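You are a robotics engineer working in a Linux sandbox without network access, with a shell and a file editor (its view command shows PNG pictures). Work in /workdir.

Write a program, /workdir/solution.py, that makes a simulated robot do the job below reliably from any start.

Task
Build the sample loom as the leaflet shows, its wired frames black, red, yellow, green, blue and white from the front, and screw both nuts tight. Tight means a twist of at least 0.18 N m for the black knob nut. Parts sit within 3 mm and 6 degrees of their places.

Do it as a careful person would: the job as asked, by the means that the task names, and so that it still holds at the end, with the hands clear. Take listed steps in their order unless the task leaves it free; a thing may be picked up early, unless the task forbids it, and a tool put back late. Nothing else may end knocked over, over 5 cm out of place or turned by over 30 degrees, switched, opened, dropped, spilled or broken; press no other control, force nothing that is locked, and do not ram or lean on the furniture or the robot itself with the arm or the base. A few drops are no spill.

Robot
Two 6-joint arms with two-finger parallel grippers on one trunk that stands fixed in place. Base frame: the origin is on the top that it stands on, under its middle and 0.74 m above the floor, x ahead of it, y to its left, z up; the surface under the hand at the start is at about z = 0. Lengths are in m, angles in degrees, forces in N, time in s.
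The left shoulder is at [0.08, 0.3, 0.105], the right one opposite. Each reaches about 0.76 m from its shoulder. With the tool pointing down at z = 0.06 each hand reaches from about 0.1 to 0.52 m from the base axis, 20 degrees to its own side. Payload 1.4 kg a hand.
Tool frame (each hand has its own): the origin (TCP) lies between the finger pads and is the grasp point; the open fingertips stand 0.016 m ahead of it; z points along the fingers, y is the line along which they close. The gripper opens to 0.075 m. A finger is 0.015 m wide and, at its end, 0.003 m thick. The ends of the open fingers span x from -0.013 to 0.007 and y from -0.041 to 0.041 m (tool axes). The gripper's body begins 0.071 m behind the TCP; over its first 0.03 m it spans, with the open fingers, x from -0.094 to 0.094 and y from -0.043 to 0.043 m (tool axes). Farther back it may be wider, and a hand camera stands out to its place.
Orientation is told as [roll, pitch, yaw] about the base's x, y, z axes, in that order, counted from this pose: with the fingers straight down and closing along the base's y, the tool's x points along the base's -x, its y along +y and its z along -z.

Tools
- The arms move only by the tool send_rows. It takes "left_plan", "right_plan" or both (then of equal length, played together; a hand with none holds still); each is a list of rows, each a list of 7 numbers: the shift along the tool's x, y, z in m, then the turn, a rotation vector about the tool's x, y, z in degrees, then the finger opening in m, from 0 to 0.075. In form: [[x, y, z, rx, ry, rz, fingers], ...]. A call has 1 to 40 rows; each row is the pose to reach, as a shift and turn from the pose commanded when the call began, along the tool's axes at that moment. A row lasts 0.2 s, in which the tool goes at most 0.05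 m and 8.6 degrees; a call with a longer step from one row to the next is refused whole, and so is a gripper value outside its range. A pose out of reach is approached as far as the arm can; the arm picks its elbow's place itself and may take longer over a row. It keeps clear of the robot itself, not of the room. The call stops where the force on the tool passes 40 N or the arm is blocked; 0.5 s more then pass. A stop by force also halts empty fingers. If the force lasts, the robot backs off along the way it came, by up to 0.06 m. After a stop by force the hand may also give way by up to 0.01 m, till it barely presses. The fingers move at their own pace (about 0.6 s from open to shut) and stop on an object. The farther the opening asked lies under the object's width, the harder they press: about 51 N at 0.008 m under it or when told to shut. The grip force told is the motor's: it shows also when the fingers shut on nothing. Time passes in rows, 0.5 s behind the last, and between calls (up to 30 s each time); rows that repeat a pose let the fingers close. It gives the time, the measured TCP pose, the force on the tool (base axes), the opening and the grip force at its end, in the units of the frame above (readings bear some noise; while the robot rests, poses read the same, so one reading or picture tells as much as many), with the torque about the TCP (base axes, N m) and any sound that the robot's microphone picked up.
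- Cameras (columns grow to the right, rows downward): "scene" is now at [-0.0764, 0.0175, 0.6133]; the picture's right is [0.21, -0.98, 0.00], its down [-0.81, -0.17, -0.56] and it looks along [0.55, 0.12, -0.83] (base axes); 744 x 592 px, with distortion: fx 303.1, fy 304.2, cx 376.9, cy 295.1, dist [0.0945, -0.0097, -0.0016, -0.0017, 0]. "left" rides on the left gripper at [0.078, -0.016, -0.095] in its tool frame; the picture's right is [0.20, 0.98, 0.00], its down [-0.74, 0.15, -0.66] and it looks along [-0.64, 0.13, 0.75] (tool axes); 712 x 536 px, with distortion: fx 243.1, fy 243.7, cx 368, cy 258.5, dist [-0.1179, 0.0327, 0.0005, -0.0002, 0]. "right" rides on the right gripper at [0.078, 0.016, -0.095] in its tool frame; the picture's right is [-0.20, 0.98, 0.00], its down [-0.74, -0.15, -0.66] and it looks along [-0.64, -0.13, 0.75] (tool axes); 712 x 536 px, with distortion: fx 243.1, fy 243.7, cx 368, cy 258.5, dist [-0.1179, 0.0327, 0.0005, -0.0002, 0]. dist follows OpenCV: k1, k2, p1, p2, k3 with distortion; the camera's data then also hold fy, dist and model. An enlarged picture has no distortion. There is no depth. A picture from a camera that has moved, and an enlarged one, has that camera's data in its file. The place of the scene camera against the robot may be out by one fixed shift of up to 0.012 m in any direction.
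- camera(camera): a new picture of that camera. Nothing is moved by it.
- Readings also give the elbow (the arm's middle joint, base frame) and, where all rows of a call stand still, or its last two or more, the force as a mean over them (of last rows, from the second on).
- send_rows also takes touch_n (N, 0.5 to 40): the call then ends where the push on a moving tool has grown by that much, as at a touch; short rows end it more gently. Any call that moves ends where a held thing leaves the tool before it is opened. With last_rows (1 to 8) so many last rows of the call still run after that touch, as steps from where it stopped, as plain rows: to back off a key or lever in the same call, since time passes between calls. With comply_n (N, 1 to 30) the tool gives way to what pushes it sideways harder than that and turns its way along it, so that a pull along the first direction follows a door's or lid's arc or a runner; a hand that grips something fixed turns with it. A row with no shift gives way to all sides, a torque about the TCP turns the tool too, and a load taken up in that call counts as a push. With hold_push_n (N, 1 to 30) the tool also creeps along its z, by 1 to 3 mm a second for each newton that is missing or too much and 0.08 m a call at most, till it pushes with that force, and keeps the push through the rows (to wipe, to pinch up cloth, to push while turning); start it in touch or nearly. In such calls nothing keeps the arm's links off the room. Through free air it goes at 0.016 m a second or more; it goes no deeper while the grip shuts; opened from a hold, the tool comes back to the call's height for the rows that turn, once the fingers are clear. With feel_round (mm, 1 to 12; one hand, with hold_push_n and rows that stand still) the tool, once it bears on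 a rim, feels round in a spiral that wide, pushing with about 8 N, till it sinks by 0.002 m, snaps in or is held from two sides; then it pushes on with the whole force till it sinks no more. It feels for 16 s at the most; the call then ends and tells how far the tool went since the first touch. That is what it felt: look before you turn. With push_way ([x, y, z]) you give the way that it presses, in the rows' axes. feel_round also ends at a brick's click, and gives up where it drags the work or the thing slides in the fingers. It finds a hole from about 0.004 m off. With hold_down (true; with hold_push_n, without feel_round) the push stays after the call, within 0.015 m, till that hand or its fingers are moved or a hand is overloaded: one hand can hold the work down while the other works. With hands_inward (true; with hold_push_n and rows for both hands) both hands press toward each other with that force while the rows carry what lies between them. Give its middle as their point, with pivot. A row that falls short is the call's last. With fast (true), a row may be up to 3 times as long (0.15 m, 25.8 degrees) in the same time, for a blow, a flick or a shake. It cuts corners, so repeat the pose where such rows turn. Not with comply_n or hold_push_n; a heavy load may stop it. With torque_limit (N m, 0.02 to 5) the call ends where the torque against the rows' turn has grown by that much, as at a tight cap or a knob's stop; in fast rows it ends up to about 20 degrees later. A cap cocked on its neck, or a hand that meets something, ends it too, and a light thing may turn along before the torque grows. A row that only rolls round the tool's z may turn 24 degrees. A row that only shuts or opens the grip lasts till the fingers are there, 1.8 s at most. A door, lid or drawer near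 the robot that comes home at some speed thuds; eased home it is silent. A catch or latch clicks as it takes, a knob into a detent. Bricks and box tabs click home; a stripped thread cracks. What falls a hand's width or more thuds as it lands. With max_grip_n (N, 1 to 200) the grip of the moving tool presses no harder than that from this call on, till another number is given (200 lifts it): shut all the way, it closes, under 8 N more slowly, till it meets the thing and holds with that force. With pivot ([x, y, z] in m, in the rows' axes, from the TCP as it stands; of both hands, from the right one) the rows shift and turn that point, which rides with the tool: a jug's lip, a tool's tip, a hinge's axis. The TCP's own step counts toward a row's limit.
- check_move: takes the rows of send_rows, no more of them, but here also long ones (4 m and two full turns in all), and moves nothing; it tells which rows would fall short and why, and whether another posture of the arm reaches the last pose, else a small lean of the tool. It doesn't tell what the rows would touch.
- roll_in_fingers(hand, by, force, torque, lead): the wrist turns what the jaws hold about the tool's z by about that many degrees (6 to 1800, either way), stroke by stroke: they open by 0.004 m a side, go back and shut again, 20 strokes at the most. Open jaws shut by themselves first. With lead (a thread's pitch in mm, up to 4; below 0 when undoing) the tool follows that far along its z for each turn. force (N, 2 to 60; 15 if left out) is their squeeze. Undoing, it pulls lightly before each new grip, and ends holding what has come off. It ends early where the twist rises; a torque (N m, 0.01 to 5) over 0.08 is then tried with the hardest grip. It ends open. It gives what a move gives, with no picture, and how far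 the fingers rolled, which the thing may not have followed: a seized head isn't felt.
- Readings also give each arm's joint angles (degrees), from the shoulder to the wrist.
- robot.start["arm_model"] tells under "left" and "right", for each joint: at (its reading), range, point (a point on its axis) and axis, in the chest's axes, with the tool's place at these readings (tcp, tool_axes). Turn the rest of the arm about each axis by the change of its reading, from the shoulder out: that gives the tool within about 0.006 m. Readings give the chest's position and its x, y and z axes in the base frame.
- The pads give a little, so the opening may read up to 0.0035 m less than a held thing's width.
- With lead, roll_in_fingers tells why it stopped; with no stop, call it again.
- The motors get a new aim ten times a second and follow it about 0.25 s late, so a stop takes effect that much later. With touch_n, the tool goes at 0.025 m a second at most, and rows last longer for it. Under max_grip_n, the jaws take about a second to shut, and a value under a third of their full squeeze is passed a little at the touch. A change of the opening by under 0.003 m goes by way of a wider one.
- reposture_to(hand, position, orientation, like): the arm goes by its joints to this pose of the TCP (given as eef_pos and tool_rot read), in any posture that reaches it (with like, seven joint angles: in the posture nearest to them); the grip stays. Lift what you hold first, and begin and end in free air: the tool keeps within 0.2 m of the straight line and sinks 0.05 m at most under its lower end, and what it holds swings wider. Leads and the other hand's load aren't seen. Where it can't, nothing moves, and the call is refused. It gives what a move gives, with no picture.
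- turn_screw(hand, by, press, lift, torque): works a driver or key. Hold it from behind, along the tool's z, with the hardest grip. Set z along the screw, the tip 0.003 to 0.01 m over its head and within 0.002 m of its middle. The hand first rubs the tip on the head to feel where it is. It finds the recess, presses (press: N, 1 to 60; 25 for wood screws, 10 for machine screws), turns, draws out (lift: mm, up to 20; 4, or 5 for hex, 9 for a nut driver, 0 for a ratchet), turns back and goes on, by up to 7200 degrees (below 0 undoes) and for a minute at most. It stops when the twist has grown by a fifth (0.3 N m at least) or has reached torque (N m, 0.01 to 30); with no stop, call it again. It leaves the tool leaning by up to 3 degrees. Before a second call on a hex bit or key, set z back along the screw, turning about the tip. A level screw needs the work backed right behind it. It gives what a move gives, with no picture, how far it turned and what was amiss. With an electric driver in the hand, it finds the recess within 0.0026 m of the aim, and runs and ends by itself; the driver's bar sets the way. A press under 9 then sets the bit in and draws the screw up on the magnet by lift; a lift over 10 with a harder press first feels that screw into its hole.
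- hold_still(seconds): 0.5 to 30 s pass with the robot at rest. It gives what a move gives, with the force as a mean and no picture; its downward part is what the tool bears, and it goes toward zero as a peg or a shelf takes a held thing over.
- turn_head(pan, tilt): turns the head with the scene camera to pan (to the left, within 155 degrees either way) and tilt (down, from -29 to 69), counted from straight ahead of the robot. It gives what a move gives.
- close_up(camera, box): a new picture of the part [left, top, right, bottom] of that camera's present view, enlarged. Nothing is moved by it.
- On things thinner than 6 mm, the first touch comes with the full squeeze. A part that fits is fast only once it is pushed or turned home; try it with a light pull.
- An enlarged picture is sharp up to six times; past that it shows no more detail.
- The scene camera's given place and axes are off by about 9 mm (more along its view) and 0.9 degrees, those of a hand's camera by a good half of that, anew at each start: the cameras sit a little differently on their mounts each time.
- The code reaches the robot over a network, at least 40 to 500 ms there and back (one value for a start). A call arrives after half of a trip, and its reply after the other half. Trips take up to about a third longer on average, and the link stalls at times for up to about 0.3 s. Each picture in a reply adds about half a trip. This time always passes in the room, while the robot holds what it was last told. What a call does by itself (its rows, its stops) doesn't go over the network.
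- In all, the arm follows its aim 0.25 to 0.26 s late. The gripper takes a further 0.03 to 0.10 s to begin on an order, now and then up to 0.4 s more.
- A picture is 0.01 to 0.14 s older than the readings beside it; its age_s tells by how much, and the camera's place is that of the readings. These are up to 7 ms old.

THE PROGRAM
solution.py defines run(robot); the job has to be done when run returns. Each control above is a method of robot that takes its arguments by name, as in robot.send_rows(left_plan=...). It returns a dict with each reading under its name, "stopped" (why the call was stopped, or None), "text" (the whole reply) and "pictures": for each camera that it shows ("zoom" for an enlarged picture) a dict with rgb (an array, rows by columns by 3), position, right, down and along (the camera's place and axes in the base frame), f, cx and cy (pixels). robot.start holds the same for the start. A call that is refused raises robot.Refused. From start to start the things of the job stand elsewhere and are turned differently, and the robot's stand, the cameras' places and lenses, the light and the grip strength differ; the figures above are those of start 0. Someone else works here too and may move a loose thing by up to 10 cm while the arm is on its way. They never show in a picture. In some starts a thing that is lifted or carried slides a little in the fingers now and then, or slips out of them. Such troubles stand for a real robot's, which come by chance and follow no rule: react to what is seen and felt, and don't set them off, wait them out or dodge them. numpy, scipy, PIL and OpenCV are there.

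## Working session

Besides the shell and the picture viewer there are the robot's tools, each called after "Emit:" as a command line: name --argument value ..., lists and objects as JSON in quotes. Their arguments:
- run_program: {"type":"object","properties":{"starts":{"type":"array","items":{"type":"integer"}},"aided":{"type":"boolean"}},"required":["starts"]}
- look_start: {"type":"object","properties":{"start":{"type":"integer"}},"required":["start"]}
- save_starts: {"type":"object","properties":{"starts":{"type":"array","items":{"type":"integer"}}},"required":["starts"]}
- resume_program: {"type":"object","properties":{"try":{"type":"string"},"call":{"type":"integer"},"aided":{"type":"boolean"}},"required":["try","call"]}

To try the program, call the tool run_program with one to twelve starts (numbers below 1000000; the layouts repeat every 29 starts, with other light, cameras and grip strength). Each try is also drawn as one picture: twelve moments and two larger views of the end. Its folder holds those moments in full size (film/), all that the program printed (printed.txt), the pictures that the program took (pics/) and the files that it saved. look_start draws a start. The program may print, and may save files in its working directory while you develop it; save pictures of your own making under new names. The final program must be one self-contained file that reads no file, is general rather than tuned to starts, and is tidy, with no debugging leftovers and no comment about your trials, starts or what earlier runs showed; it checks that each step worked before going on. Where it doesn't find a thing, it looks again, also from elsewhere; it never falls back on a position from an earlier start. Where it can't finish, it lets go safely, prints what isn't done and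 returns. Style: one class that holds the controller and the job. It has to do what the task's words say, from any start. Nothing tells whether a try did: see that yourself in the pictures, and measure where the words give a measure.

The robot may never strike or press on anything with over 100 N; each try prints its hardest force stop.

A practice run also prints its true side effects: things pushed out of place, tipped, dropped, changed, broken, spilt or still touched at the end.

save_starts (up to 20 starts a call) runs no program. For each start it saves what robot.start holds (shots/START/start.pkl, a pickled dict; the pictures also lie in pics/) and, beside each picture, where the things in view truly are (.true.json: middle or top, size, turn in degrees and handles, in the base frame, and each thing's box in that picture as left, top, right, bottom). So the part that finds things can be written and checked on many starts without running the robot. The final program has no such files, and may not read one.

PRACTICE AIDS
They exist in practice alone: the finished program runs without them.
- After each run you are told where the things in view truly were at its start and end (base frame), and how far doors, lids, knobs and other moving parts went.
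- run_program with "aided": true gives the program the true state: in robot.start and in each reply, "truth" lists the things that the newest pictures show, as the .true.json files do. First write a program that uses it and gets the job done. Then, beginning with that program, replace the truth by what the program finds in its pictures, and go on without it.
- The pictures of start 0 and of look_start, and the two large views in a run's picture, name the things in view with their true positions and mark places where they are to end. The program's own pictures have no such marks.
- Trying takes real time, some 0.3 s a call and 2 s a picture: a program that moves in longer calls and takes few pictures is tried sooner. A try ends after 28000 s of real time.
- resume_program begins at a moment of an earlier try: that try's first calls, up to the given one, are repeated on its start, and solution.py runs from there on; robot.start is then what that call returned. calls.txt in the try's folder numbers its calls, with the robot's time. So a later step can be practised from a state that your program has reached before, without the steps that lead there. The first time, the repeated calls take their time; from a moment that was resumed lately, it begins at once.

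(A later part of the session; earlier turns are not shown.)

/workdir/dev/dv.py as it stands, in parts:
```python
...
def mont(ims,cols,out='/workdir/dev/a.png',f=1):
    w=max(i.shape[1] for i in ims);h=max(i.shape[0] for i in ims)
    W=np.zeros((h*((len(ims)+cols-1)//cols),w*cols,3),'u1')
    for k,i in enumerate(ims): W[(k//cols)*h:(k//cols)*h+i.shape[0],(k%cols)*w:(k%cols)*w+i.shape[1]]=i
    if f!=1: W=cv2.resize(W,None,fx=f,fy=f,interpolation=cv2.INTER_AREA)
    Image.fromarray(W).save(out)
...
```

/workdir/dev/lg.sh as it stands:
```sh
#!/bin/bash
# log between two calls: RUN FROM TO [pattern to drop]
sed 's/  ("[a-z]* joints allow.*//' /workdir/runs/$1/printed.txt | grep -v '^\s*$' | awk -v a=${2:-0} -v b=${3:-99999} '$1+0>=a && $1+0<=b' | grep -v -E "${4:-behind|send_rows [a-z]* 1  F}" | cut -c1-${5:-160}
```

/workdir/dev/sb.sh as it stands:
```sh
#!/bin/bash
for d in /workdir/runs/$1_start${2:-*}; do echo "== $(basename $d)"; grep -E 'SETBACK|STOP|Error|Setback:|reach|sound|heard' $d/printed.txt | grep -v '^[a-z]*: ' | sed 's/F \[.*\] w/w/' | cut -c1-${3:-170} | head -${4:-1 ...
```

Emit:
run_program --starts '[93,95,96,97,98,99,102,103,104]'

```text
start 93: the program ran to its end; ended at 1957 s after 1108 calls; force stops 0; side effects: none; picture: runs/024_start93/film.png
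truly, at the start (base frame, m): loom base middle [0.37, 0.097, 0.078], turned -90.0 degrees; loom side frame middle [0.355, 0.474, 0.064], turned -90.0 degrees; loom side frame middle [0.355, 0.422, 0.064], turned -90.0 degrees; red heddle shaft middle [0.457, -0.142, 0.047], turned -90.0 degrees; yellow heddle shaft middle [0.352, -0.142, 0.047], turned -90.0 degrees; green heddle shaft middle [0.492, -0.142, 0.047], turned -90.0 degrees; blue heddle shaft middle [0.422, -0.142, 0.047], turned -90.0 degrees; black reed middle [0.527, -0.142, 0.047], turned -90.0 degrees; white raddle middle [0.387, -0.142, 0.047], turned -90.0 degrees; purple warp beam middle [0.277, -0.123, 0.016], turned -79.0 degrees; bare cloth beam middle [0.075, 0.024, 0.016], turned -90.0 degrees; cross bar middle [0.304, 0.352, 0.008], turned 4.0 degrees; cross bar middle [0.143, 0.068, 0.008], turned -102.0 degrees; top rail middle [0.353, 0.263, 0.006], turned 3.0 degrees; black knob nut middle [0.426, 0.356, 0.008], turned -70.0 degrees; black knob nut middle [0.484, 0.373, 0.008], turned -122.0 degrees
truly, at the end (base frame, m): loom base middle [0.37, 0.096, 0.078], turned -90.0 degrees; loom side frame middle [0.371, 0.167, 0.074], turned -90.0 degrees; loom side frame middle [0.37, 0.025, 0.074], turned -90.0 degrees; red heddle shaft middle [0.346, 0.096, 0.087], turned -90.0 degrees; yellow heddle shaft middle [0.362, 0.097, 0.087], turned -90.0 degrees; green heddle shaft middle [0.378, 0.097, 0.087], turned -90.0 degrees; blue heddle shaft middle [0.394, 0.097, 0.087], turned -90.0 degrees; black reed middle [0.329, 0.096, 0.087], turned -90.0 degrees; white raddle middle [0.412, 0.096, 0.087], turned -90.0 degrees; bare cloth beam middle [0.291, 0.096, 0.051], turned -90.0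 degrees; cross bar middle [0.26, 0.096, 0.068], turned -90.0 degrees; cross bar middle [0.481, 0.096, 0.068], turned -90.0 degrees; top rail middle [0.371, 0.097, 0.137], turned -90.0 degrees; black knob nut middle [0.37, -0.005, 0.151], turned -44.0 degrees; black knob nut middle [0.37, 0.197, 0.151], turned -42.0 degrees

start 95: the program ran to its end; ended at 1621 s after 855 calls; force stops 0; side effects: none; picture: runs/024_start95/film.png
truly, at the start (base frame, m): loom base middle [0.345, 0.128, 0.078], turned -91.0 degrees; loom side frame middle [0.355, 0.524, 0.064], turned -90.0 degrees; loom side frame middle [0.334, 0.447, 0.058], turned -90.0 degrees; red heddle shaft middle [0.458, -0.092, 0.047], turned -90.0 degrees; yellow heddle shaft middle [0.353, -0.092, 0.047], turned -90.0 degrees; green heddle shaft middle [0.493, -0.092, 0.047], turned -90.0 degrees; blue heddle shaft middle [0.423, -0.092, 0.047], turned -90.0 degrees; black reed middle [0.528, -0.092, 0.047], turned -90.0 degrees; white raddle middle [0.388, -0.092, 0.047], turned -90.0 degrees; purple warp beam middle [0.3, -0.124, 0.016], turned -88.0 degrees; bare cloth beam middle [0.178, -0.171, 0.016], turned -86.0 degrees; cross bar middle [0.267, 0.366, 0.008], turned -2.0 degrees; cross bar middle [0.267, 0.413, 0.008], turned -3.0 degrees; top rail middle [0.342, 0.31, 0.006], turned 1.0 degrees; black knob nut middle [0.442, 0.402, 0.008], turned -94.0 degrees; black knob nut middle [0.493, 0.375, 0.008], turned -96.0 degrees
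truly, at the end (base frame, m): loom base middle [0.345, 0.128, 0.078], turned -91.0 degrees; loom side frame middle [0.347, 0.199, 0.074], turned -91.0 degrees; loom side frame middle [0.345, 0.057, 0.074], turned -91.0 degrees; red heddle shaft middle [0.321, 0.129, 0.087], turned -91.0 degrees; yellow heddle shaft middle [0.337, 0.129, 0.087], turned -91.0 degrees; green heddle shaft middle [0.353, 0.128, 0.087], turned -91.0 degrees; blue heddle shaft middle [0.369, 0.129, 0.087], turned -91.0 degrees; black reed middle [0.304, 0.128, 0.087], turned -91.0 degrees; white raddle middle [0.388, 0.128, 0.087], turned -91.0 degrees; bare cloth beam middle [0.266, 0.13, 0.051], turned -91.0 degrees; cross bar middle [0.235, 0.129, 0.068], turned -91.0 degrees; cross bar middle [0.456, 0.127, 0.068], turned -91.0 degrees; top rail middle [0.346, 0.128, 0.137], turned -91.0 degrees; black knob nut middle [0.346, 0.229, 0.151], turned -99.0 degrees; black knob nut middle [0.344, 0.027, 0.151], turned -119.0 degrees

start 96: the program ran to its end; ended at 1467 s after 922 calls; force stops 0; side effects: none; picture: runs/024_start96/film.png
truly, at the start (base frame, m): loom base middle [0.365, 0.04, 0.078], turned -90.0 degrees; loom side frame middle [0.355, 0.424, 0.064], turned -90.0 degrees; loom side frame middle [0.355, 0.372, 0.064], turned -90.0 degrees; red heddle shaft middle [0.457, -0.192, 0.047], turned -90.0 degrees; yellow heddle shaft middle [0.352, -0.192, 0.047], turned -90.0 degrees; green heddle shaft middle [0.492, -0.192, 0.047], turned -90.0 degrees; blue heddle shaft middle [0.422, -0.192, 0.047], turned -90.0 degrees; black reed middle [0.527, -0.192, 0.047], turned -90.0 degrees; white raddle middle [0.387, -0.192, 0.047], turned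 -90.0 degrees; purple warp beam middle [0.139, -0.057, 0.016], turned 105.0 degrees; bare cloth beam middle [0.276, -0.221, 0.016], turned 81.0 degrees; cross bar middle [0.229, 0.31, 0.008], turned -4.0 degrees; cross bar middle [0.422, 0.332, 0.008], turned 2.0 degrees; top rail middle [0.299, 0.22, 0.006], turned 4.0 degrees; black knob nut middle [0.461, 0.204, 0.008], turned -79.0 degrees; black knob nut middle [0.464, 0.275, 0.008], turned 135.0 degrees
truly, at the end (base frame, m): loom base middle [0.365, 0.04, 0.078], turned -90.0 degrees; loom side frame middle [0.365, 0.111, 0.074], turned -90.0 degrees; loom side frame middle [0.365, -0.031, 0.074], turned -90.0 degrees; red heddle shaft middle [0.341, 0.04, 0.087], turned -90.0 degrees; yellow heddle shaft middle [0.357, 0.04, 0.087], turned -90.0 degrees; green heddle shaft middle [0.373, 0.04, 0.087], turned -90.0 degrees; blue heddle shaft middle [0.39, 0.041, 0.087], turned -90.0 degrees; black reed middle [0.323, 0.039, 0.087], turned -90.0 degrees; white raddle middle [0.408, 0.04, 0.087], turned -90.0 degrees; bare cloth beam middle [0.286, 0.04, 0.051], turned 90.0 degrees; cross bar middle [0.255, 0.04, 0.068], turned -90.0 degrees; cross bar middle [0.477, 0.041, 0.068], turned -90.0 degrees; top rail middle [0.366, 0.04, 0.137], turned -90.0 degrees; black knob nut middle [0.365, -0.061, 0.151], turned -107.0 degrees; black knob nut middle [0.365, 0.141, 0.151], turned 124.0 degrees

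start 97: the program ran to its end; ended at 2284 s after 837 calls; force stops 0; side effects: none; picture: runs/024_start97/film.png
truly, at the start (base frame, m): loom base middle [0.389, 0.105, 0.078], turned -91.0 degrees; loom side frame middle [0.335, 0.499, 0.058], turned -89.0 degrees; loom side frame middle [0.355, 0.422, 0.064], turned -90.0 degrees; red heddle shaft middle [0.457, -0.142, 0.047], turned -90.0 degrees; yellow heddle shaft middle [0.352, -0.142, 0.047], turned -90.0 degrees; green heddle shaft middle [0.492, -0.142, 0.047], turned -90.0 degrees; blue heddle shaft middle [0.422, -0.142, 0.047], turned -90.0 degrees; black reed middle [0.527, -0.142, 0.047], turned -90.0 degrees; white raddle middle [0.387, -0.142, 0.047], turned -90.0 degrees; purple warp beam middle [0.156, -0.192, 0.016], turned 3.0 degrees; bare cloth beam middle [0.135, -0.053, 0.016], turned -59.0 degrees; cross bar middle [0.306, 0.31, 0.008], turned 1.0 degrees; cross bar middle [0.27, 0.366, 0.008], turned 9.0 degrees; top rail middle [0.311, 0.262, 0.006], turned -1.0 degrees; black knob nut middle [0.436, 0.346, 0.008], turned -86.0 degrees; black knob nut middle [0.461, 0.277, 0.008], turned 5.0 degrees
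truly, at the end (base frame, m): loom base middle [0.389, 0.105, 0.078], turned -91.0 degrees; loom side frame middle [0.418, 0.16, 0.064], turned -84.0 degrees; loom side frame middle [0.389, 0.034, 0.074], turned -91.0 degrees; red heddle shaft middle [0.457, -0.142, 0.047], turned -90.0 degrees; yellow heddle shaft middle [0.352, -0.142, 0.047], turned -90.0 degrees; green heddle shaft middle [0.492, -0.142, 0.047], turned -90.0 degrees; blue heddle shaft middle [0.422, -0.142, 0.047], turned -90.0 degrees; black reed middle [0.527, -0.142, 0.047], turned -90.0 degrees; white raddle middle [0.387, -0.142, 0.047], turned -90.0 degrees; purple warp beam middle [0.156, -0.192, 0.016], turned 3.0 degrees; bare cloth beam middle [0.135, -0.053, 0.016], turned -59.0 degrees; cross bar middle [0.306, 0.31, 0.008], turned 1.0 degrees; cross bar middle [0.27, 0.366, 0.008], turned 9.0 degrees; top rail middle [0.311, 0.262, 0.006], turned -1.0 degrees; black knob nut middle [0.436, 0.346, 0.008], turned -86.0 degrees; black knob nut middle [0.461, 0.277, 0.008], turned 5.0 degrees

start 98: the program ran to its end; ended at 2892 s after 1243 calls; force stops 0; side effects: none; picture: runs/024_start98/film.png
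truly, at the start (base frame, m): loom base middle [0.38, 0.001, 0.078], turned -92.0 degrees; loom side frame middle [0.341, 0.397, 0.058], turned -90.0 degrees; loom side frame middle [0.355, 0.322, 0.064], turned -90.0 degrees; red heddle shaft middle [0.458, -0.242, 0.047], turned -90.0 degrees; yellow heddle shaft middle [0.353, -0.242, 0.047], turned -90.0 degrees; green heddle shaft middle [0.493, -0.242, 0.047], turned -90.0 degrees; blue heddle shaft middle [0.423, -0.242, 0.047], turned -90.0 degrees; black reed middle [0.528, -0.242, 0.047], turned -90.0 degrees; white raddle middle [0.388, -0.242, 0.047], turned -90.0 degrees; purple warp beam middle [0.235, -0.265, 0.016], turned -90.0 degrees; bare cloth beam middle [0.136, 0.008, 0.016], turned -62.0 degrees; cross bar middle [0.302, 0.223, 0.008], turned 5.0 degrees; cross bar middle [0.268, 0.282, 0.008], turned -4.0 degrees; top rail middle [0.337, 0.162, 0.006], turned 1.0 degrees; black knob nut middle [0.432, 0.245, 0.008], turned -69.0 degrees; black knob nut middle [0.491, 0.189, 0.008], turned -107.0 degrees
truly, at the end (base frame, m): loom base middle [0.38, 0.001, 0.078], turned -92.0 degrees; loom side frame middle [0.383, 0.072, 0.074], turned -92.0 degrees; loom side frame middle [0.378, -0.07, 0.074], turned -92.0 degrees; red heddle shaft middle [0.455, -0.242, 0.047], turned -90.0 degrees; yellow heddle shaft middle [0.353, -0.242, 0.047], turned -90.0 degrees; green heddle shaft middle [0.47, -0.175, 0.057], turned -87.0 degrees; blue heddle shaft middle [0.404, 0.0, 0.087], turned -92.0 degrees; black reed middle [0.528, -0.242, 0.047], turned -90.0 degrees; white raddle middle [0.423, -0.001, 0.087], turned -92.0 degrees; purple warp beam middle [0.46, -0.002, 0.051], turned -92.0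 degrees; bare cloth beam middle [0.3, 0.004, 0.051], turned -92.0 degrees; cross bar middle [0.491, -0.002, 0.068], turned -92.0 degrees; cross bar middle [0.269, 0.006, 0.068], turned -92.0 degrees; top rail middle [0.337, 0.162, 0.006], turned 1.0 degrees; black knob nut middle [0.432, 0.245, 0.008], turned -69.0 degrees; black knob nut middle [0.491, 0.189, 0.008], turned -107.0 degrees

start 99: the program ran to its end; ended at 1917 s after 957 calls; force stops 0; side effects: none; picture: runs/024_start99/film.png
truly, at the start (base frame, m): loom base middle [0.381, 0.138, 0.078], turned -89.0 degrees; loom side frame middle [0.377, 0.55, 0.058], turned -89.0 degrees; loom side frame middle [0.348, 0.472, 0.064], turned -90.0 degrees; red heddle shaft middle [0.457, -0.092, 0.047], turned -90.0 degrees; yellow heddle shaft middle [0.352, -0.092, 0.047], turned -90.0 degrees; green heddle shaft middle [0.492, -0.092, 0.047], turned -90.0 degrees; blue heddle shaft middle [0.422, -0.092, 0.047], turned -90.0 degrees; black reed middle [0.527, -0.092, 0.047], turned -90.0 degrees; white raddle middle [0.387, -0.092, 0.047], turned -90.0 degrees; purple warp beam middle [0.265, -0.135, 0.016], turned -78.0 degrees; bare cloth beam middle [0.133, -0.036, 0.016], turned 58.0 degrees; cross bar middle [0.322, 0.374, 0.008], turned -5.0 degrees; cross bar middle [0.3, 0.421, 0.008], turned -4.0 degrees; top rail middle [0.365, 0.31, 0.006], turned 6.0 degrees; black knob nut middle [0.444, 0.414, 0.008], turned -89.0 degrees; black knob nut middle [0.507, 0.399, 0.008], turned -107.0 degrees
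truly, at the end (base frame, m): loom base middle [0.381, 0.137, 0.078], turned -89.0 degrees; loom side frame middle [0.381, 0.209, 0.074], turned -89.0 degrees; loom side frame middle [0.383, 0.067, 0.074], turned -89.0 degrees; red heddle shaft middle [0.358, 0.138, 0.087], turned -89.0 degrees; yellow heddle shaft middle [0.374, 0.137, 0.087], turned -89.0 degrees; green heddle shaft middle [0.39, 0.137, 0.087], turned -89.0 degrees; blue heddle shaft middle [0.406, 0.138, 0.087], turned -89.0 degrees; black reed middle [0.34, 0.137, 0.087], turned -89.0 degrees; white raddle middle [0.424, 0.139, 0.087], turned -89.0 degrees; bare cloth beam middle [0.302, 0.136, 0.051], turned 91.0 degrees; cross bar middle [0.493, 0.14, 0.068], turned -89.0 degrees; cross bar middle [0.271, 0.137, 0.068], turned -89.0 degrees; top rail middle [0.381, 0.138, 0.137], turned -89.0 degrees; black knob nut middle [0.38, 0.238, 0.151], turned -79.0 degrees; black knob nut middle [0.383, 0.036, 0.151], turned -126.0 degrees

start 102: the program ran to its end; ended at 1398 s after 916 calls; force stops 0; side effects: none; picture: runs/024_start102/film.png
truly, at the start (base frame, m): loom base middle [0.336, 0.084, 0.078], turned -88.0 degrees; loom side frame middle [0.365, 0.497, 0.058], turned -90.0 degrees; loom side frame middle [0.355, 0.422, 0.064], turned -90.0 degrees; red heddle shaft middle [0.457, -0.142, 0.047], turned -90.0 degrees; yellow heddle shaft middle [0.352, -0.142, 0.047], turned -90.0 degrees; green heddle shaft middle [0.492, -0.142, 0.047], turned -90.0 degrees; blue heddle shaft middle [0.422, -0.142, 0.047], turned -90.0 degrees; black reed middle [0.527, -0.142, 0.047], turned -90.0 degrees; white raddle middle [0.387, -0.142, 0.047], turned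 -90.0 degrees; purple warp beam middle [0.269, -0.15, 0.016], turned -82.0 degrees; bare cloth beam middle [0.19, -0.211, 0.016], turned -87.0 degrees; cross bar middle [0.307, 0.316, 0.008], turned 4.0 degrees; cross bar middle [0.281, 0.368, 0.008], turned 7.0 degrees; top rail middle [0.326, 0.255, 0.006], turned 6.0 degrees; black knob nut middle [0.419, 0.324, 0.008], turned -90.0 degrees; black knob nut middle [0.483, 0.298, 0.008], turned -97.0 degrees
truly, at the end (base frame, m): loom base middle [0.336, 0.084, 0.078], turned -88.0 degrees; loom side frame middle [0.334, 0.155, 0.074], turned -88.0 degrees; loom side frame middle [0.339, 0.013, 0.074], turned -88.0 degrees; red heddle shaft middle [0.313, 0.082, 0.087], turned -88.0 degrees; yellow heddle shaft middle [0.328, 0.083, 0.087], turned -88.0 degrees; green heddle shaft middle [0.345, 0.083, 0.087], turned -88.0 degrees; blue heddle shaft middle [0.36, 0.084, 0.087], turned -88.0 degrees; black reed middle [0.295, 0.082, 0.087], turned -88.0 degrees; white raddle middle [0.378, 0.085, 0.087], turned -88.0 degrees; bare cloth beam middle [0.256, 0.081, 0.051], turned -88.0 degrees; cross bar middle [0.447, 0.087, 0.068], turned -88.0 degrees; cross bar middle [0.226, 0.08, 0.068], turned -88.0 degrees; top rail middle [0.336, 0.084, 0.137], turned -88.0 degrees; black knob nut middle [0.339, -0.017, 0.151], turned -116.0 degrees; black knob nut middle [0.333, 0.185, 0.151], turned -105.0 degrees

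start 103: the program ran to its end; ended at 1479 s after 967 calls; force stops 0; side effects: none; picture: runs/024_start103/film.png
truly, at the start (base frame, m): loom base middle [0.374, 0.053, 0.078], turned -91.0 degrees; loom side frame middle [0.263, 0.331, 0.058], turned -94.0 degrees; loom side frame middle [0.355, 0.372, 0.064], turned -90.0 degrees; red heddle shaft middle [0.457, -0.192, 0.047], turned -90.0 degrees; yellow heddle shaft middle [0.352, -0.192, 0.047], turned -90.0 degrees; green heddle shaft middle [0.492, -0.192, 0.047], turned -90.0 degrees; blue heddle shaft middle [0.422, -0.192, 0.047], turned -90.0 degrees; black reed middle [0.527, -0.192, 0.047], turned -90.0 degrees; white raddle middle [0.387, -0.192, 0.047], turned -90.0 degrees; purple warp beam middle [0.118, -0.05, 0.016], turned 82.0 degrees; bare cloth beam middle [0.201, -0.215, 0.016], turned 101.0 degrees; cross bar middle [0.256, 0.28, 0.008], turned -7.0 degrees; cross bar middle [0.415, 0.453, 0.008], turned -7.0 degrees; top rail middle [0.353, 0.213, 0.006], turned 2.0 degrees; black knob nut middle [0.44, 0.297, 0.008], turned -99.0 degrees; black knob nut middle [0.494, 0.279, 0.008], turned -69.0 degrees
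truly, at the end (base frame, m): loom base middle [0.379, 0.052, 0.078], turned -92.0 degrees; loom side frame middle [0.382, 0.123, 0.074], turned -92.0 degrees; loom side frame middle [0.377, -0.019, 0.074], turned -92.0 degrees; red heddle shaft middle [0.356, 0.053, 0.087], turned -92.0 degrees; yellow heddle shaft middle [0.372, 0.052, 0.087], turned -92.0 degrees; green heddle shaft middle [0.387, 0.052, 0.087], turned -92.0 degrees; blue heddle shaft middle [0.403, 0.051, 0.087], turned -92.0 degrees; black reed middle [0.338, 0.054, 0.087], turned -92.0 degrees; white raddle middle [0.422, 0.051, 0.087], turned -92.0 degrees; bare cloth beam middle [0.3, 0.055, 0.051], turned 88.0 degrees; cross bar middle [0.49, 0.048, 0.068], turned 88.0 degrees; cross bar middle [0.269, 0.057, 0.068], turned -92.0 degrees; top rail middle [0.379, 0.053, 0.137], turned -92.0 degrees; black knob nut middle [0.376, -0.049, 0.151], turned -131.0 degrees; black knob nut middle [0.383, 0.153, 0.151], turned -66.0 degrees

start 104: the program ran to its end; ended at 1675 s after 910 calls; force stops 0; side effects: none; picture: runs/024_start104/film.png
truly, at the start (base frame, m): loom base middle [0.37, 0.145, 0.078], turned -91.0 degrees; loom side frame middle [0.355, 0.524, 0.064], turned -90.0 degrees; loom side frame middle [0.355, 0.472, 0.064], turned -90.0 degrees; red heddle shaft middle [0.457, -0.092, 0.047], turned -90.0 degrees; yellow heddle shaft middle [0.352, -0.092, 0.047], turned -90.0 degrees; green heddle shaft middle [0.492, -0.092, 0.047], turned -90.0 degrees; blue heddle shaft middle [0.422, -0.092, 0.047], turned -90.0 degrees; black reed middle [0.527, -0.092, 0.047], turned -90.0 degrees; white raddle middle [0.387, -0.092, 0.047], turned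 -90.0 degrees; purple warp beam middle [0.27, -0.123, 0.016], turned -90.0 degrees; bare cloth beam middle [0.098, -0.045, 0.016], turned -87.0 degrees; cross bar middle [0.182, 0.296, 0.008], turned 85.0 degrees; cross bar middle [0.254, 0.432, 0.008], turned -2.0 degrees; top rail middle [0.34, 0.307, 0.006], turned 0.0 degrees; black knob nut middle [0.261, 0.372, 0.008], turned -48.0 degrees; black knob nut middle [0.486, 0.365, 0.008], turned -104.0 degrees
truly, at the end (base frame, m): loom base middle [0.372, 0.145, 0.078], turned -91.0 degrees; loom side frame middle [0.374, 0.216, 0.074], turned -91.0 degrees; loom side frame middle [0.37, 0.074, 0.074], turned -92.0 degrees; red heddle shaft middle [0.348, 0.146, 0.087], turned -92.0 degrees; yellow heddle shaft middle [0.364, 0.145, 0.087], turned -92.0 degrees; green heddle shaft middle [0.38, 0.145, 0.087], turned -92.0 degrees; blue heddle shaft middle [0.396, 0.145, 0.087], turned -92.0 degrees; black reed middle [0.329, 0.147, 0.087], turned -92.0 degrees; white raddle middle [0.414, 0.144, 0.087], turned -92.0 degrees; bare cloth beam middle [0.292, 0.146, 0.051], turned -92.0 degrees; cross bar middle [0.261, 0.147, 0.068], turned 88.0 degrees; cross bar middle [0.482, 0.142, 0.068], turned -92.0 degrees; top rail middle [0.371, 0.145, 0.137], turned -91.0 degrees; black knob nut middle [0.374, 0.245, 0.151], turned 11.0 degrees; black knob nut middle [0.369, 0.044, 0.151], turned -145.0 degrees
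```

```bash
cd /workdir && dev/sb.sh 024 '*' 150 22
```

```text
== 024_start102
== 024_start103
 557  774.5 SETBACK rail the fingers did not close on it
== 024_start104
 514  880.4 SETBACK rail the fingers did not close on it
== 024_start93
 111  232.3    . send_rows left 24  w 0.0 45.5 STOP stopped in row 14 (left hand): the held thing left the tool; the commanded pose is now the measure
 113  234.4 SETBACK warp it slipped out of the fingers
 167  344.6    . send_rows left 7  w 0.0344 0.1  ('left hand out of reach, approached as far as the arm can', "row 4 (row 4: the arm would meet the ro
 169  346.6 SETBACK cloth the hand was stopped
 176  360.1    . send_rows left 6  w 0.0322 0.0  ('left hand out of reach, approached as far as the arm can', "row 3 (row 3: the arm would meet the ro
 178  362.2 SETBACK cloth the hand was stopped
 184  376.8    . send_rows left 7  w 0.0382 0.0  ('left hand out of reach, approached as far as the arm can', "row 6 (row 6: the arm would meet the ro
 186  378.8 SETBACK cloth the hand was stopped
 193  392.8    . send_rows left 7  w 0.0304 0.0  ('left hand out of reach, approached as far as the arm can', "row 4 (row 4: the arm would meet the ro
 195  394.9 SETBACK cloth the hand was stopped
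 201  408.0    . send_rows left 7  w 0.0462 0.2  ('left hand out of reach, approached as far as the arm can', "row 4 (row 4: the arm would meet the ro
 203  410.1 SETBACK cloth the hand was stopped
 210  424.0    . send_rows left 7  w 0.0362 0.1  ('left hand out of reach, approached as far as the arm can', "row 5 (row 5: the arm would meet the ro
 212  426.0 SETBACK cloth the hand was stopped
 220  442.2    . send_rows left 1  w 0.0362 0.1  ('left hand out of reach, approached as far as the arm can', "row 1 (row 1: the arm would meet the ro
 222  443.5 SETBACK cloth the hand was stopped
 224  445.6    . send_rows left 8  w 0.0362 0.1  ('left hand out of reach, approached as far as the arm can', "row 1 (row 1: the arm would meet the ro
 235  483.3    . send_rows right 7  w 0.047 0.0  ('right hand out of reach, approached as far as the arm can', "row 6 (row 6: the arm would meet the r
 237  485.3 SETBACK cloth the hand was stopped
 405  746.4 SETBACK white it does not go down
 482  853.1 SETBACK blue it does not go down
== 024_start95
== 024_start96
== 024_start97
  68  141.5    . send_rows left 33  w 0.0 37.8 STOP stopped in row 33 (left hand): the held thing left the tool; the commanded pose is now the measure
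  70  143.3 SETBACK side it slipped out of the fingers
 123  295.9 SETBACK side not found: side
 174  443.2 SETBACK side not found: side
 225  586.0 SETBACK side not found: side
 276  726.4 SETBACK side not found: side
 327  863.1 SETBACK side not found: side
 378 1004.3 SETBACK side not found: side
 429 1146.6 SETBACK side not found: side
 480 1288.0 SETBACK side not found: side
 531 1428.4 SETBACK side not found: side
 582 1570.4 SETBACK side not found: side
 633 1713.6 SETBACK side not found: side
 684 1856.5 SETBACK side not found: side
 735 1999.3 SETBACK side not found: side
 786 2141.4 SETBACK side not found: side
 837 2284.1 SETBACK side not found: side
lib.Setback: side
== 024_start98
  71  137.7 SETBACK side it slipped out of the fingers
 391  589.9    . send_rows right 30  w 0.0 36.5 STOP stopped in row 17 (right hand): the held thing left the tool; the commanded pose is now the measu
 393  591.5 SETBACK green it slipped out of the fingers
 451  744.5 SETBACK green not found: green
 508  899.6 SETBACK green not found: green
 564 1053.7 SETBACK green not found: green
 620 1206.1 SETBACK green not found: green
 678 1361.2 SETBACK green not found: green
 735 1517.6 SETBACK green not found: green
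 792 1674.6 SETBACK green not found: green
 849 1831.6 SETBACK green not found: green
 905 1985.4 SETBACK green not found: green
 962 2140.1 SETBACK green not found: green
1018 2295.1 SETBACK green not found: green
1074 2446.1 SETBACK green not found: green
1131 2593.6 SETBACK green not found: green
1187 2741.7 SETBACK green not found: green
1243 2891.3 SETBACK green not found: green
lib.Setback: green
== 024_start99
```

View /workdir/runs/024_start97/film.png

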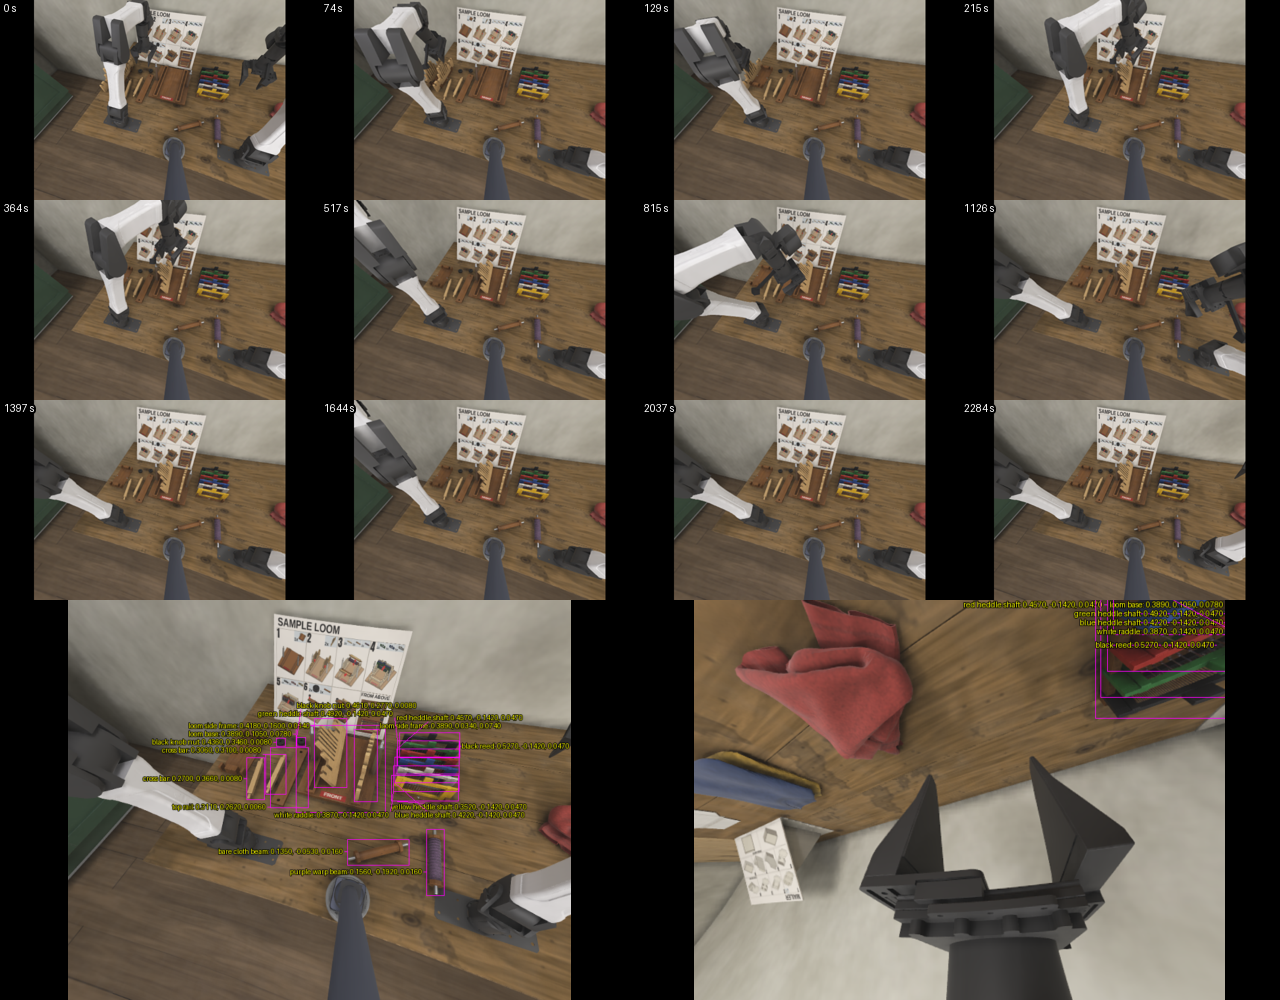

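View /workdir/runs/024_start98/film.png

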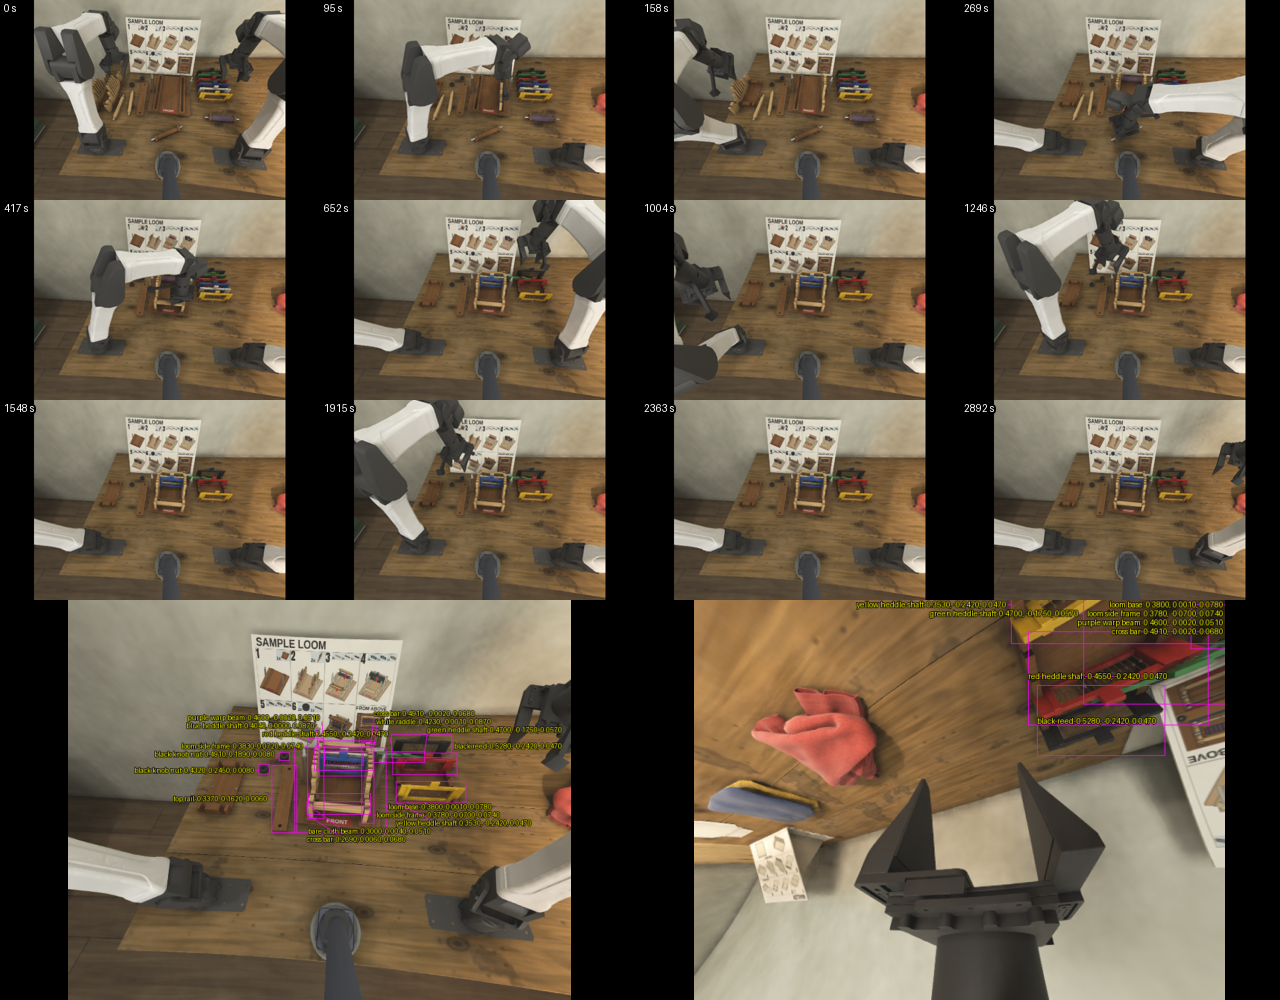

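```bash
cd /workdir && dev/lg.sh 024_start97 58 90 'behind' 170; dev/lg.sh 024_start98 385 410 'behind' 170; ls runs/024_start97/pics | sed -n 25,50p | tr '\n' ' '; cat dev/dv.py dev/show.py
```

```text
  58  123.1   see left side OK score 0.58 sup 0.59 n 817  [-2.6 3.1 0.3 | 0.30 0.78 -0.40] cpu 0.2
  59  124.5    . send_rows left 1  F [0.8, 0.4, 0.2] M [-0.03, -0.01, -0.02] w 0.0366 0.0 
  59  124.5   settled [-0.7 0.3 -0.4 | 0.10 -0.28 0.29]
  60  126.7    . send_rows left 7  F [-0.1, -0.2, 0.8] M [-0.03, 0.0, 0.01] w 0.0366 0.0 
  61  126.7   see left side OK score 0.59 sup 0.59 n 800  [-0.6 -0.6 -0.3 | 0.07 0.14 -0.07] cpu 0.2
  62  128.1    . send_rows left 1  F [-1.0, -0.4, 0.4] M [-0.01, -0.03, 0.02] w 0.0366 0.0 
  63  129.1    . send_rows left 1  F [-0.5, 0.6, 0.0] M [0.02, 0.01, -0.02] w 0.0366 0.0 
  64  129.9    . send_rows left 1  F [0.7, 1.1, 0.9] M [-0.02, 0.04, -0.03] w 0.0366 0.0 
  64  129.9   settled [-0.1 -0.6 0.2 | -0.14 0.42 -0.15]
  65  131.0    . send_rows left 1 {'max_grip_n': 200} F [-0.2, 0.0, -0.2] M [-0.01, 0.02, 0.04] w 0.0115 56.0 
  66  133.1    . send_rows left 7  F [-1.1, -1.0, -2.3] M [0.04, 0.02, -0.03] w 0.0115 55.4 
  67  133.1   see left side OK score 0.60 sup 0.60 n 515  [0.2 0.4 0.8 | 0.13 -0.11 0.05] cpu 0.2
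  68  141.5    . send_rows left 33  F [-0.6, 0.3, -0.9] M [0.01, -0.02, -0.01] w 0.0 37.8 STOP stopped in row 33 (left hand): the held thing left the tool; the commanded 
  69  142.4    . reposture_to left   F [-0.7, -0.5, 0.7] M [0.01, -0.03, -0.02] w 0.0 38.2 
  70  143.3    . reposture_to right   F [0.7, 2.1, -0.9] M [0.01, 0.02, -0.05] w 0.075 0.0 
  70  143.3 SETBACK side it slipped out of the fingers
  71  144.4    . send_rows left 1 {'max_grip_n': 200} F [-0.6, -0.3, -0.1] M [-0.02, -0.01, -0.04] w 0.0239 0.0 
  72  146.7    . send_rows left 8  F [-1.2, 0.2, -1.8] M [-0.02, -0.01, 0.01] w 0.0239 0.0 
  72  146.7 MARK s1_3
  73  154.8    . send_rows left 37  F [0.4, 0.5, 1.3] M [-0.01, 0.02, -0.02] w 0.0239 0.1 
  74  155.6    . reposture_to left   F [-0.1, 0.3, 2.1] M [-0.03, -0.02, 0.04] w 0.0239 0.1 
  77  155.6   find stand True [332.38 456.05  -0.09] 0.8
  77  155.6   find side False  
  77  155.6   find side False  
  78  171.1    . send_rows left 39  F [1.6, -0.3, -0.1] M [0.0, 0.02, -0.04] w 0.075 0.0 
  79  172.0    . reposture_to left   F [0.0, 0.0, 0.8] M [-0.03, 0.0, -0.03] w 0.075 0.1 
  80  172.0   find side False  
  81  176.4    . send_rows left 12  F [-1.1, -1.4, -0.1] M [0.03, -0.02, 0.02] w 0.075 0.1 
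  82  177.3    . reposture_to left   F [-0.8, -0.2, -1.1] M [0.01, -0.01, 0.04] w 0.075 0.0 
  83  177.3   find side False  
  84  186.8    . send_rows left 37  F [0.7, -0.1, -0.1] M [0.03, -0.02, 0.01] w 0.075 0.0 
  85  187.7    . reposture_to left   F [0.4, 1.4, 0.4] M [-0.03, -0.03, -0.01] w 0.075 0.1 
  86  195.7    . send_rows right 36  F [-1.7, -1.3, -2.1] M [-0.01, 0.02, 0.0] w 0.075 0.0 
  87  196.6    . reposture_to right   F [2.0, 0.5, 0.9] M [0.0, 0.01, 0.0] w 0.075 0.1 
  88  196.6   find side False  
  89  206.2    . send_rows right 37  F [0.5, 0.8, -1.3] M [-0.02, 0.02, 0.06] w 0.075 0.0 
  90  207.1    . reposture_to right   F [0.1, -0.8, 0.3] M [-0.03, 0.03, 0.03] w 0.075 0.1 
 385  579.8    . send_rows right 1  F [0.2, -0.7, 0.8] M [-0.03, 0.0, 0.01] w 0.0458 0.1 
 386  580.6    . send_rows right 1  F [-1.0, -0.1, -0.2] M [-0.01, -0.01, 0.0] w 0.0458 0.1 
 387  581.5    . send_rows right 1  F [-0.1, 0.0, -0.3] M [0.01, 0.01, 0.02] w 0.0458 0.1 
 387  581.5   settled [0.5 -0.5 -1.4 | -0.15 0.01 -0.16]
 388  583.0    . send_rows right 1 {'max_grip_n': 200} F [1.1, -0.3, 0.5] M [0.02, 0.03, 0.01] w 0.021 54.0 
 389  585.0    . send_rows right 7  F [-0.2, -0.4, -1.1] M [0.0, -0.01, 0.02] w 0.021 54.5 
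 390  585.0   see right green OK score 0.70 sup 0.72 n 433  [-1.8 0.4 -4.4 | 0.24 0.47 0.10] cpu 0.1
 391  589.9    . send_rows right 30  F [0.8, 1.2, 1.0] M [-0.03, 0.06, -0.01] w 0.0 36.5 STOP stopped in row 17 (right hand): the held thing left the tool; the commanded 
 392  590.7    . reposture_to left   F [-1.8, -0.1, 0.7] M [0.0, 0.0, -0.01] w 0.0278 0.1 
 393  591.5    . reposture_to right   F [1.2, 0.7, -0.3] M [0.01, 0.02, 0.04] w 0.0 36.2 
 393  591.5 SETBACK green it slipped out of the fingers
 394  592.7    . send_rows right 1 {'max_grip_n': 200} F [0.4, 1.1, 0.8] M [0.0, 0.05, 0.0] w 0.034 0.1 
 395  594.6    . send_rows right 6  F [-1.5, -1.0, -3.2] M [0.02, -0.03, -0.03] w 0.034 0.1 
 395  594.6 MARK s8_11
 396  602.7    . send_rows right 37  F [-0.7, 0.2, -1.5] M [-0.05, -0.02, -0.01] w 0.034 0.0 
 397  603.5    . reposture_to right   F [0.7, 0.4, -0.6] M [0.02, 0.0, 0.02] w 0.034 0.1 
 400  603.5   find green False  
 400  603.5   find green False  
 401  614.8    . send_rows right 35  F [-0.3, 0.0, 0.4] M [0.0, 0.01, 0.06] w 0.0748 0.1 
 402  615.6    . reposture_to right   F [-0.3, -0.6, -0.8] M [0.0, 0.0, 0.0] w 0.0748 0.1 
 403  615.6   find green False  
 404  624.1    . send_rows right 36  F [0.3, -0.1, -0.3] M [-0.03, -0.01, -0.02] w 0.0748 0.0 
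 405  624.9    . reposture_to right   F [1.1, 2.0, -2.1] M [0.0, 0.02, 0.02] w 0.0748 0.0 
 406  633.6    . send_rows left 40  F [2.0, -0.9, 1.2] M [-0.05, -0.01, 0.0] w 0.0748 0.0 
 407  634.4    . reposture_to left   F [0.6, -0.3, 0.2] M [0.0, 0.02, 0.0] w 0.0748 0.1 
 408  634.4   find green False  
 409  643.8    . send_rows left 40  F [1.8, -1.2, -1.5] M [0.06, -0.01, -0.02] w 0.0748 0.0 
 410  644.6    . reposture_to left   F [0.0, 1.2, 0.9] M [-0.02, -0.02, 0.04] w 0.0748 0.0 
042_zoom.json 042_zoom.png 043_zoom.json 043_zoom.png 047_zoom.json 047_zoom.png 049_zoom.json 049_zoom.png 057_zoom.json 057_zoom.png 058_zoom.json 058_zoom.png 061_zoom.json 061_zoom.png 062_zoom.json 062_zoom.png 066_zoom.json 066_zoom.png 067_zoom.json 067_zoom.png 071_zoom.json 071_zoom.png 074_zoom.json 074_zoom.png 081_zoom.json 081_zoom.png """development wrapper"""
import sys; sys.path.insert(0,'/workdir/dev')
import pickle, time, os, json
from lib import *
import lib
from PIL import Image
np.set_printoptions(precision=2,suppress=True,linewidth=170)
U=np.r_[[1000]*3,[1/DEG]*3]
def draw(shot,targets,scenery,up=1,bright=1.):
    m=visible_edges(shot,targets,scenery,1,most=3000)
    im=cv2.resize(np.clip(shot.image*bright,0,255).astype('u1'),None,fx=up,fy=up,interpolation=cv2.INTER_CUBIC)
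    for i,b in enumerate(targets):
        if not (m.owner==i).any(): continue
        for u in pixels(shot,carry(place_of(b),m.local[m.owner==i])):
            x,y=np.round((u+.5)*up-.5).astype(int); im[y:y+1+(up>1),x:x+1+(up>1)]=[(0,255,255),(255,0,255),(0,255,0),(255,255,0)][i%4]
    return im
def mont(ims,cols,out='/workdir/dev/a.png',f=1):
    w=max(i.shape[1] for i in ims);h=max(i.shape[0] for i in ims)
    W=np.zeros((h*((len(ims)+cols-1)//cols),w*cols,3),'u1')
    for k,i in enumerate(ims): W[(k//cols)*h:(k//cols)*h+i.shape[0],(k%cols)*w:(k%cols)*w+i.shape[1]]=i
    if f!=1: W=cv2.resize(W,None,fx=f,fy=f,interpolation=cv2.INTER_AREA)
    Image.fromarray(W).save(out)
def truth(s):
    th={}
    for c in ['scene','left','right']:
        for t in json.load(open(f'/workdir/shots/{s%29}/pics/000_{c}.true.json'))['things']: th[(t['name'],tuple(t['centre']))]=t
    out=[]
    for t in th.values():
        n=t['name'];c=np.array(t['centre']);y=t['yaw']
        k={'loom base':'base','loom side frame':'side','cross bar':'bar','top rail':'rail','black knob nut':'nut','purple warp beam':'warp','bare cloth beam':'cloth'}.get(n,n.split()[0])
        if k in('base','side') or 'heddle' in n or 'reed' in n or 'raddle' in n: c[2]=t['foot_top_z'][0]
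        T=pose(c,rot('z',y+90))
        if k=='base' and T[0,0]<0: T=T@pose(R=rot('z',180))
        out.append((k,T))
    y=[T for k,T in out if k=='yellow'][0]
    out+=[('rack',pose((y[0,3]+.0875,y[1,3],0))),('stand',pose((.355,y[1,3]+.59,0))),('leaflet',pose((y[0,3]+.0875+.103,y[1,3]+.353,0)))]
    return out
def start_number(): return int(os.getcwd().split('start')[-1].split('_')[0])
"""show.py RUN pattern... : overlays after refit; pattern = call number[_target substring]"""
import sys; sys.path.insert(0,'/workdir/dev')
from dw import *
run=sys.argv[1]; ims=[]
for p in sys.argv[2:]:
    n,_,t=p.partition('_')
    fs=[f for f in sorted(glob.glob(f'/workdir/runs/{run}/dbg/{int(n):04d}_*.pkl')) if f.endswith(t+'.pkl')]
    b,e=load(fs[-1]); b.rng=np.random.default_rng(0)
    ok=LoomBuilder.see(b,e['shot'],e['targets'],e['enough'],e.get('doubt'))
    print(fs[-1].split('/')[-1],ok)
    im=draw(e['shot'],e['targets'],b.scenery()); ims.append(cv2.resize(im,(712,536)) if im.shape[1]!=712 else im)
mont(ims,2 if len(ims)<=4 else 3,f=1 if len(ims)<=4 else 0.8)
```

```bash
cd /workdir && ls runs/024_start97/pics | tail -20 | tr '\n' ' '; echo; ls runs/024_start98/pics | wc -l; sed -n 74,82p runs/024_start97/calls.txt | cut -c1-150; python3 - <<'E'
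import sys; sys.path.insert(0,'dev')
from dv import *
import glob
def near(run,ns):
    fs=sorted(glob.glob(f'runs/{run}/pics/*_zoom.png')); out=[]
    for n in ns:
        f=min(fs,key=lambda f:abs(int(f.split('/')[-1].split('_')[0])-n)); print(f); out.append(cv2.resize(np.array(Image.open(f).convert('RGB')),(712,536)))
    return out
mont(near('024_start97',[76,80,83])+near('024_start98',[398,403,408]),3,f=0.85)
E
```

```text
867_zoom.json 867_zoom.png 870_zoom.json 870_zoom.png 873_zoom.json 873_zoom.png 876_zoom.json 876_zoom.png 879_zoom.json 879_zoom.png 882_zoom.json 882_zoom.png 889_zoom.json 889_zoom.png 892_zoom.json 892_zoom.png 895_zoom.json 895_zoom.png 898_zoom.json 898_zoom.png 
778
74 155.6 s reposture_to
75 155.8 s close_up
76 156.1 s close_up
77 156.3 s close_up
78 171.1 s send_rows
79 172.0 s reposture_to
80 172.1 s close_up
81 176.4 s send_rows
82 177.3 s reposture_to
runs/024_start97/pics/074_zoom.png
runs/024_start97/pics/081_zoom.png
runs/024_start97/pics/081_zoom.png
runs/024_start98/pics/396_zoom.png
runs/024_start98/pics/401_zoom.png
runs/024_start98/pics/408_zoom.png
```

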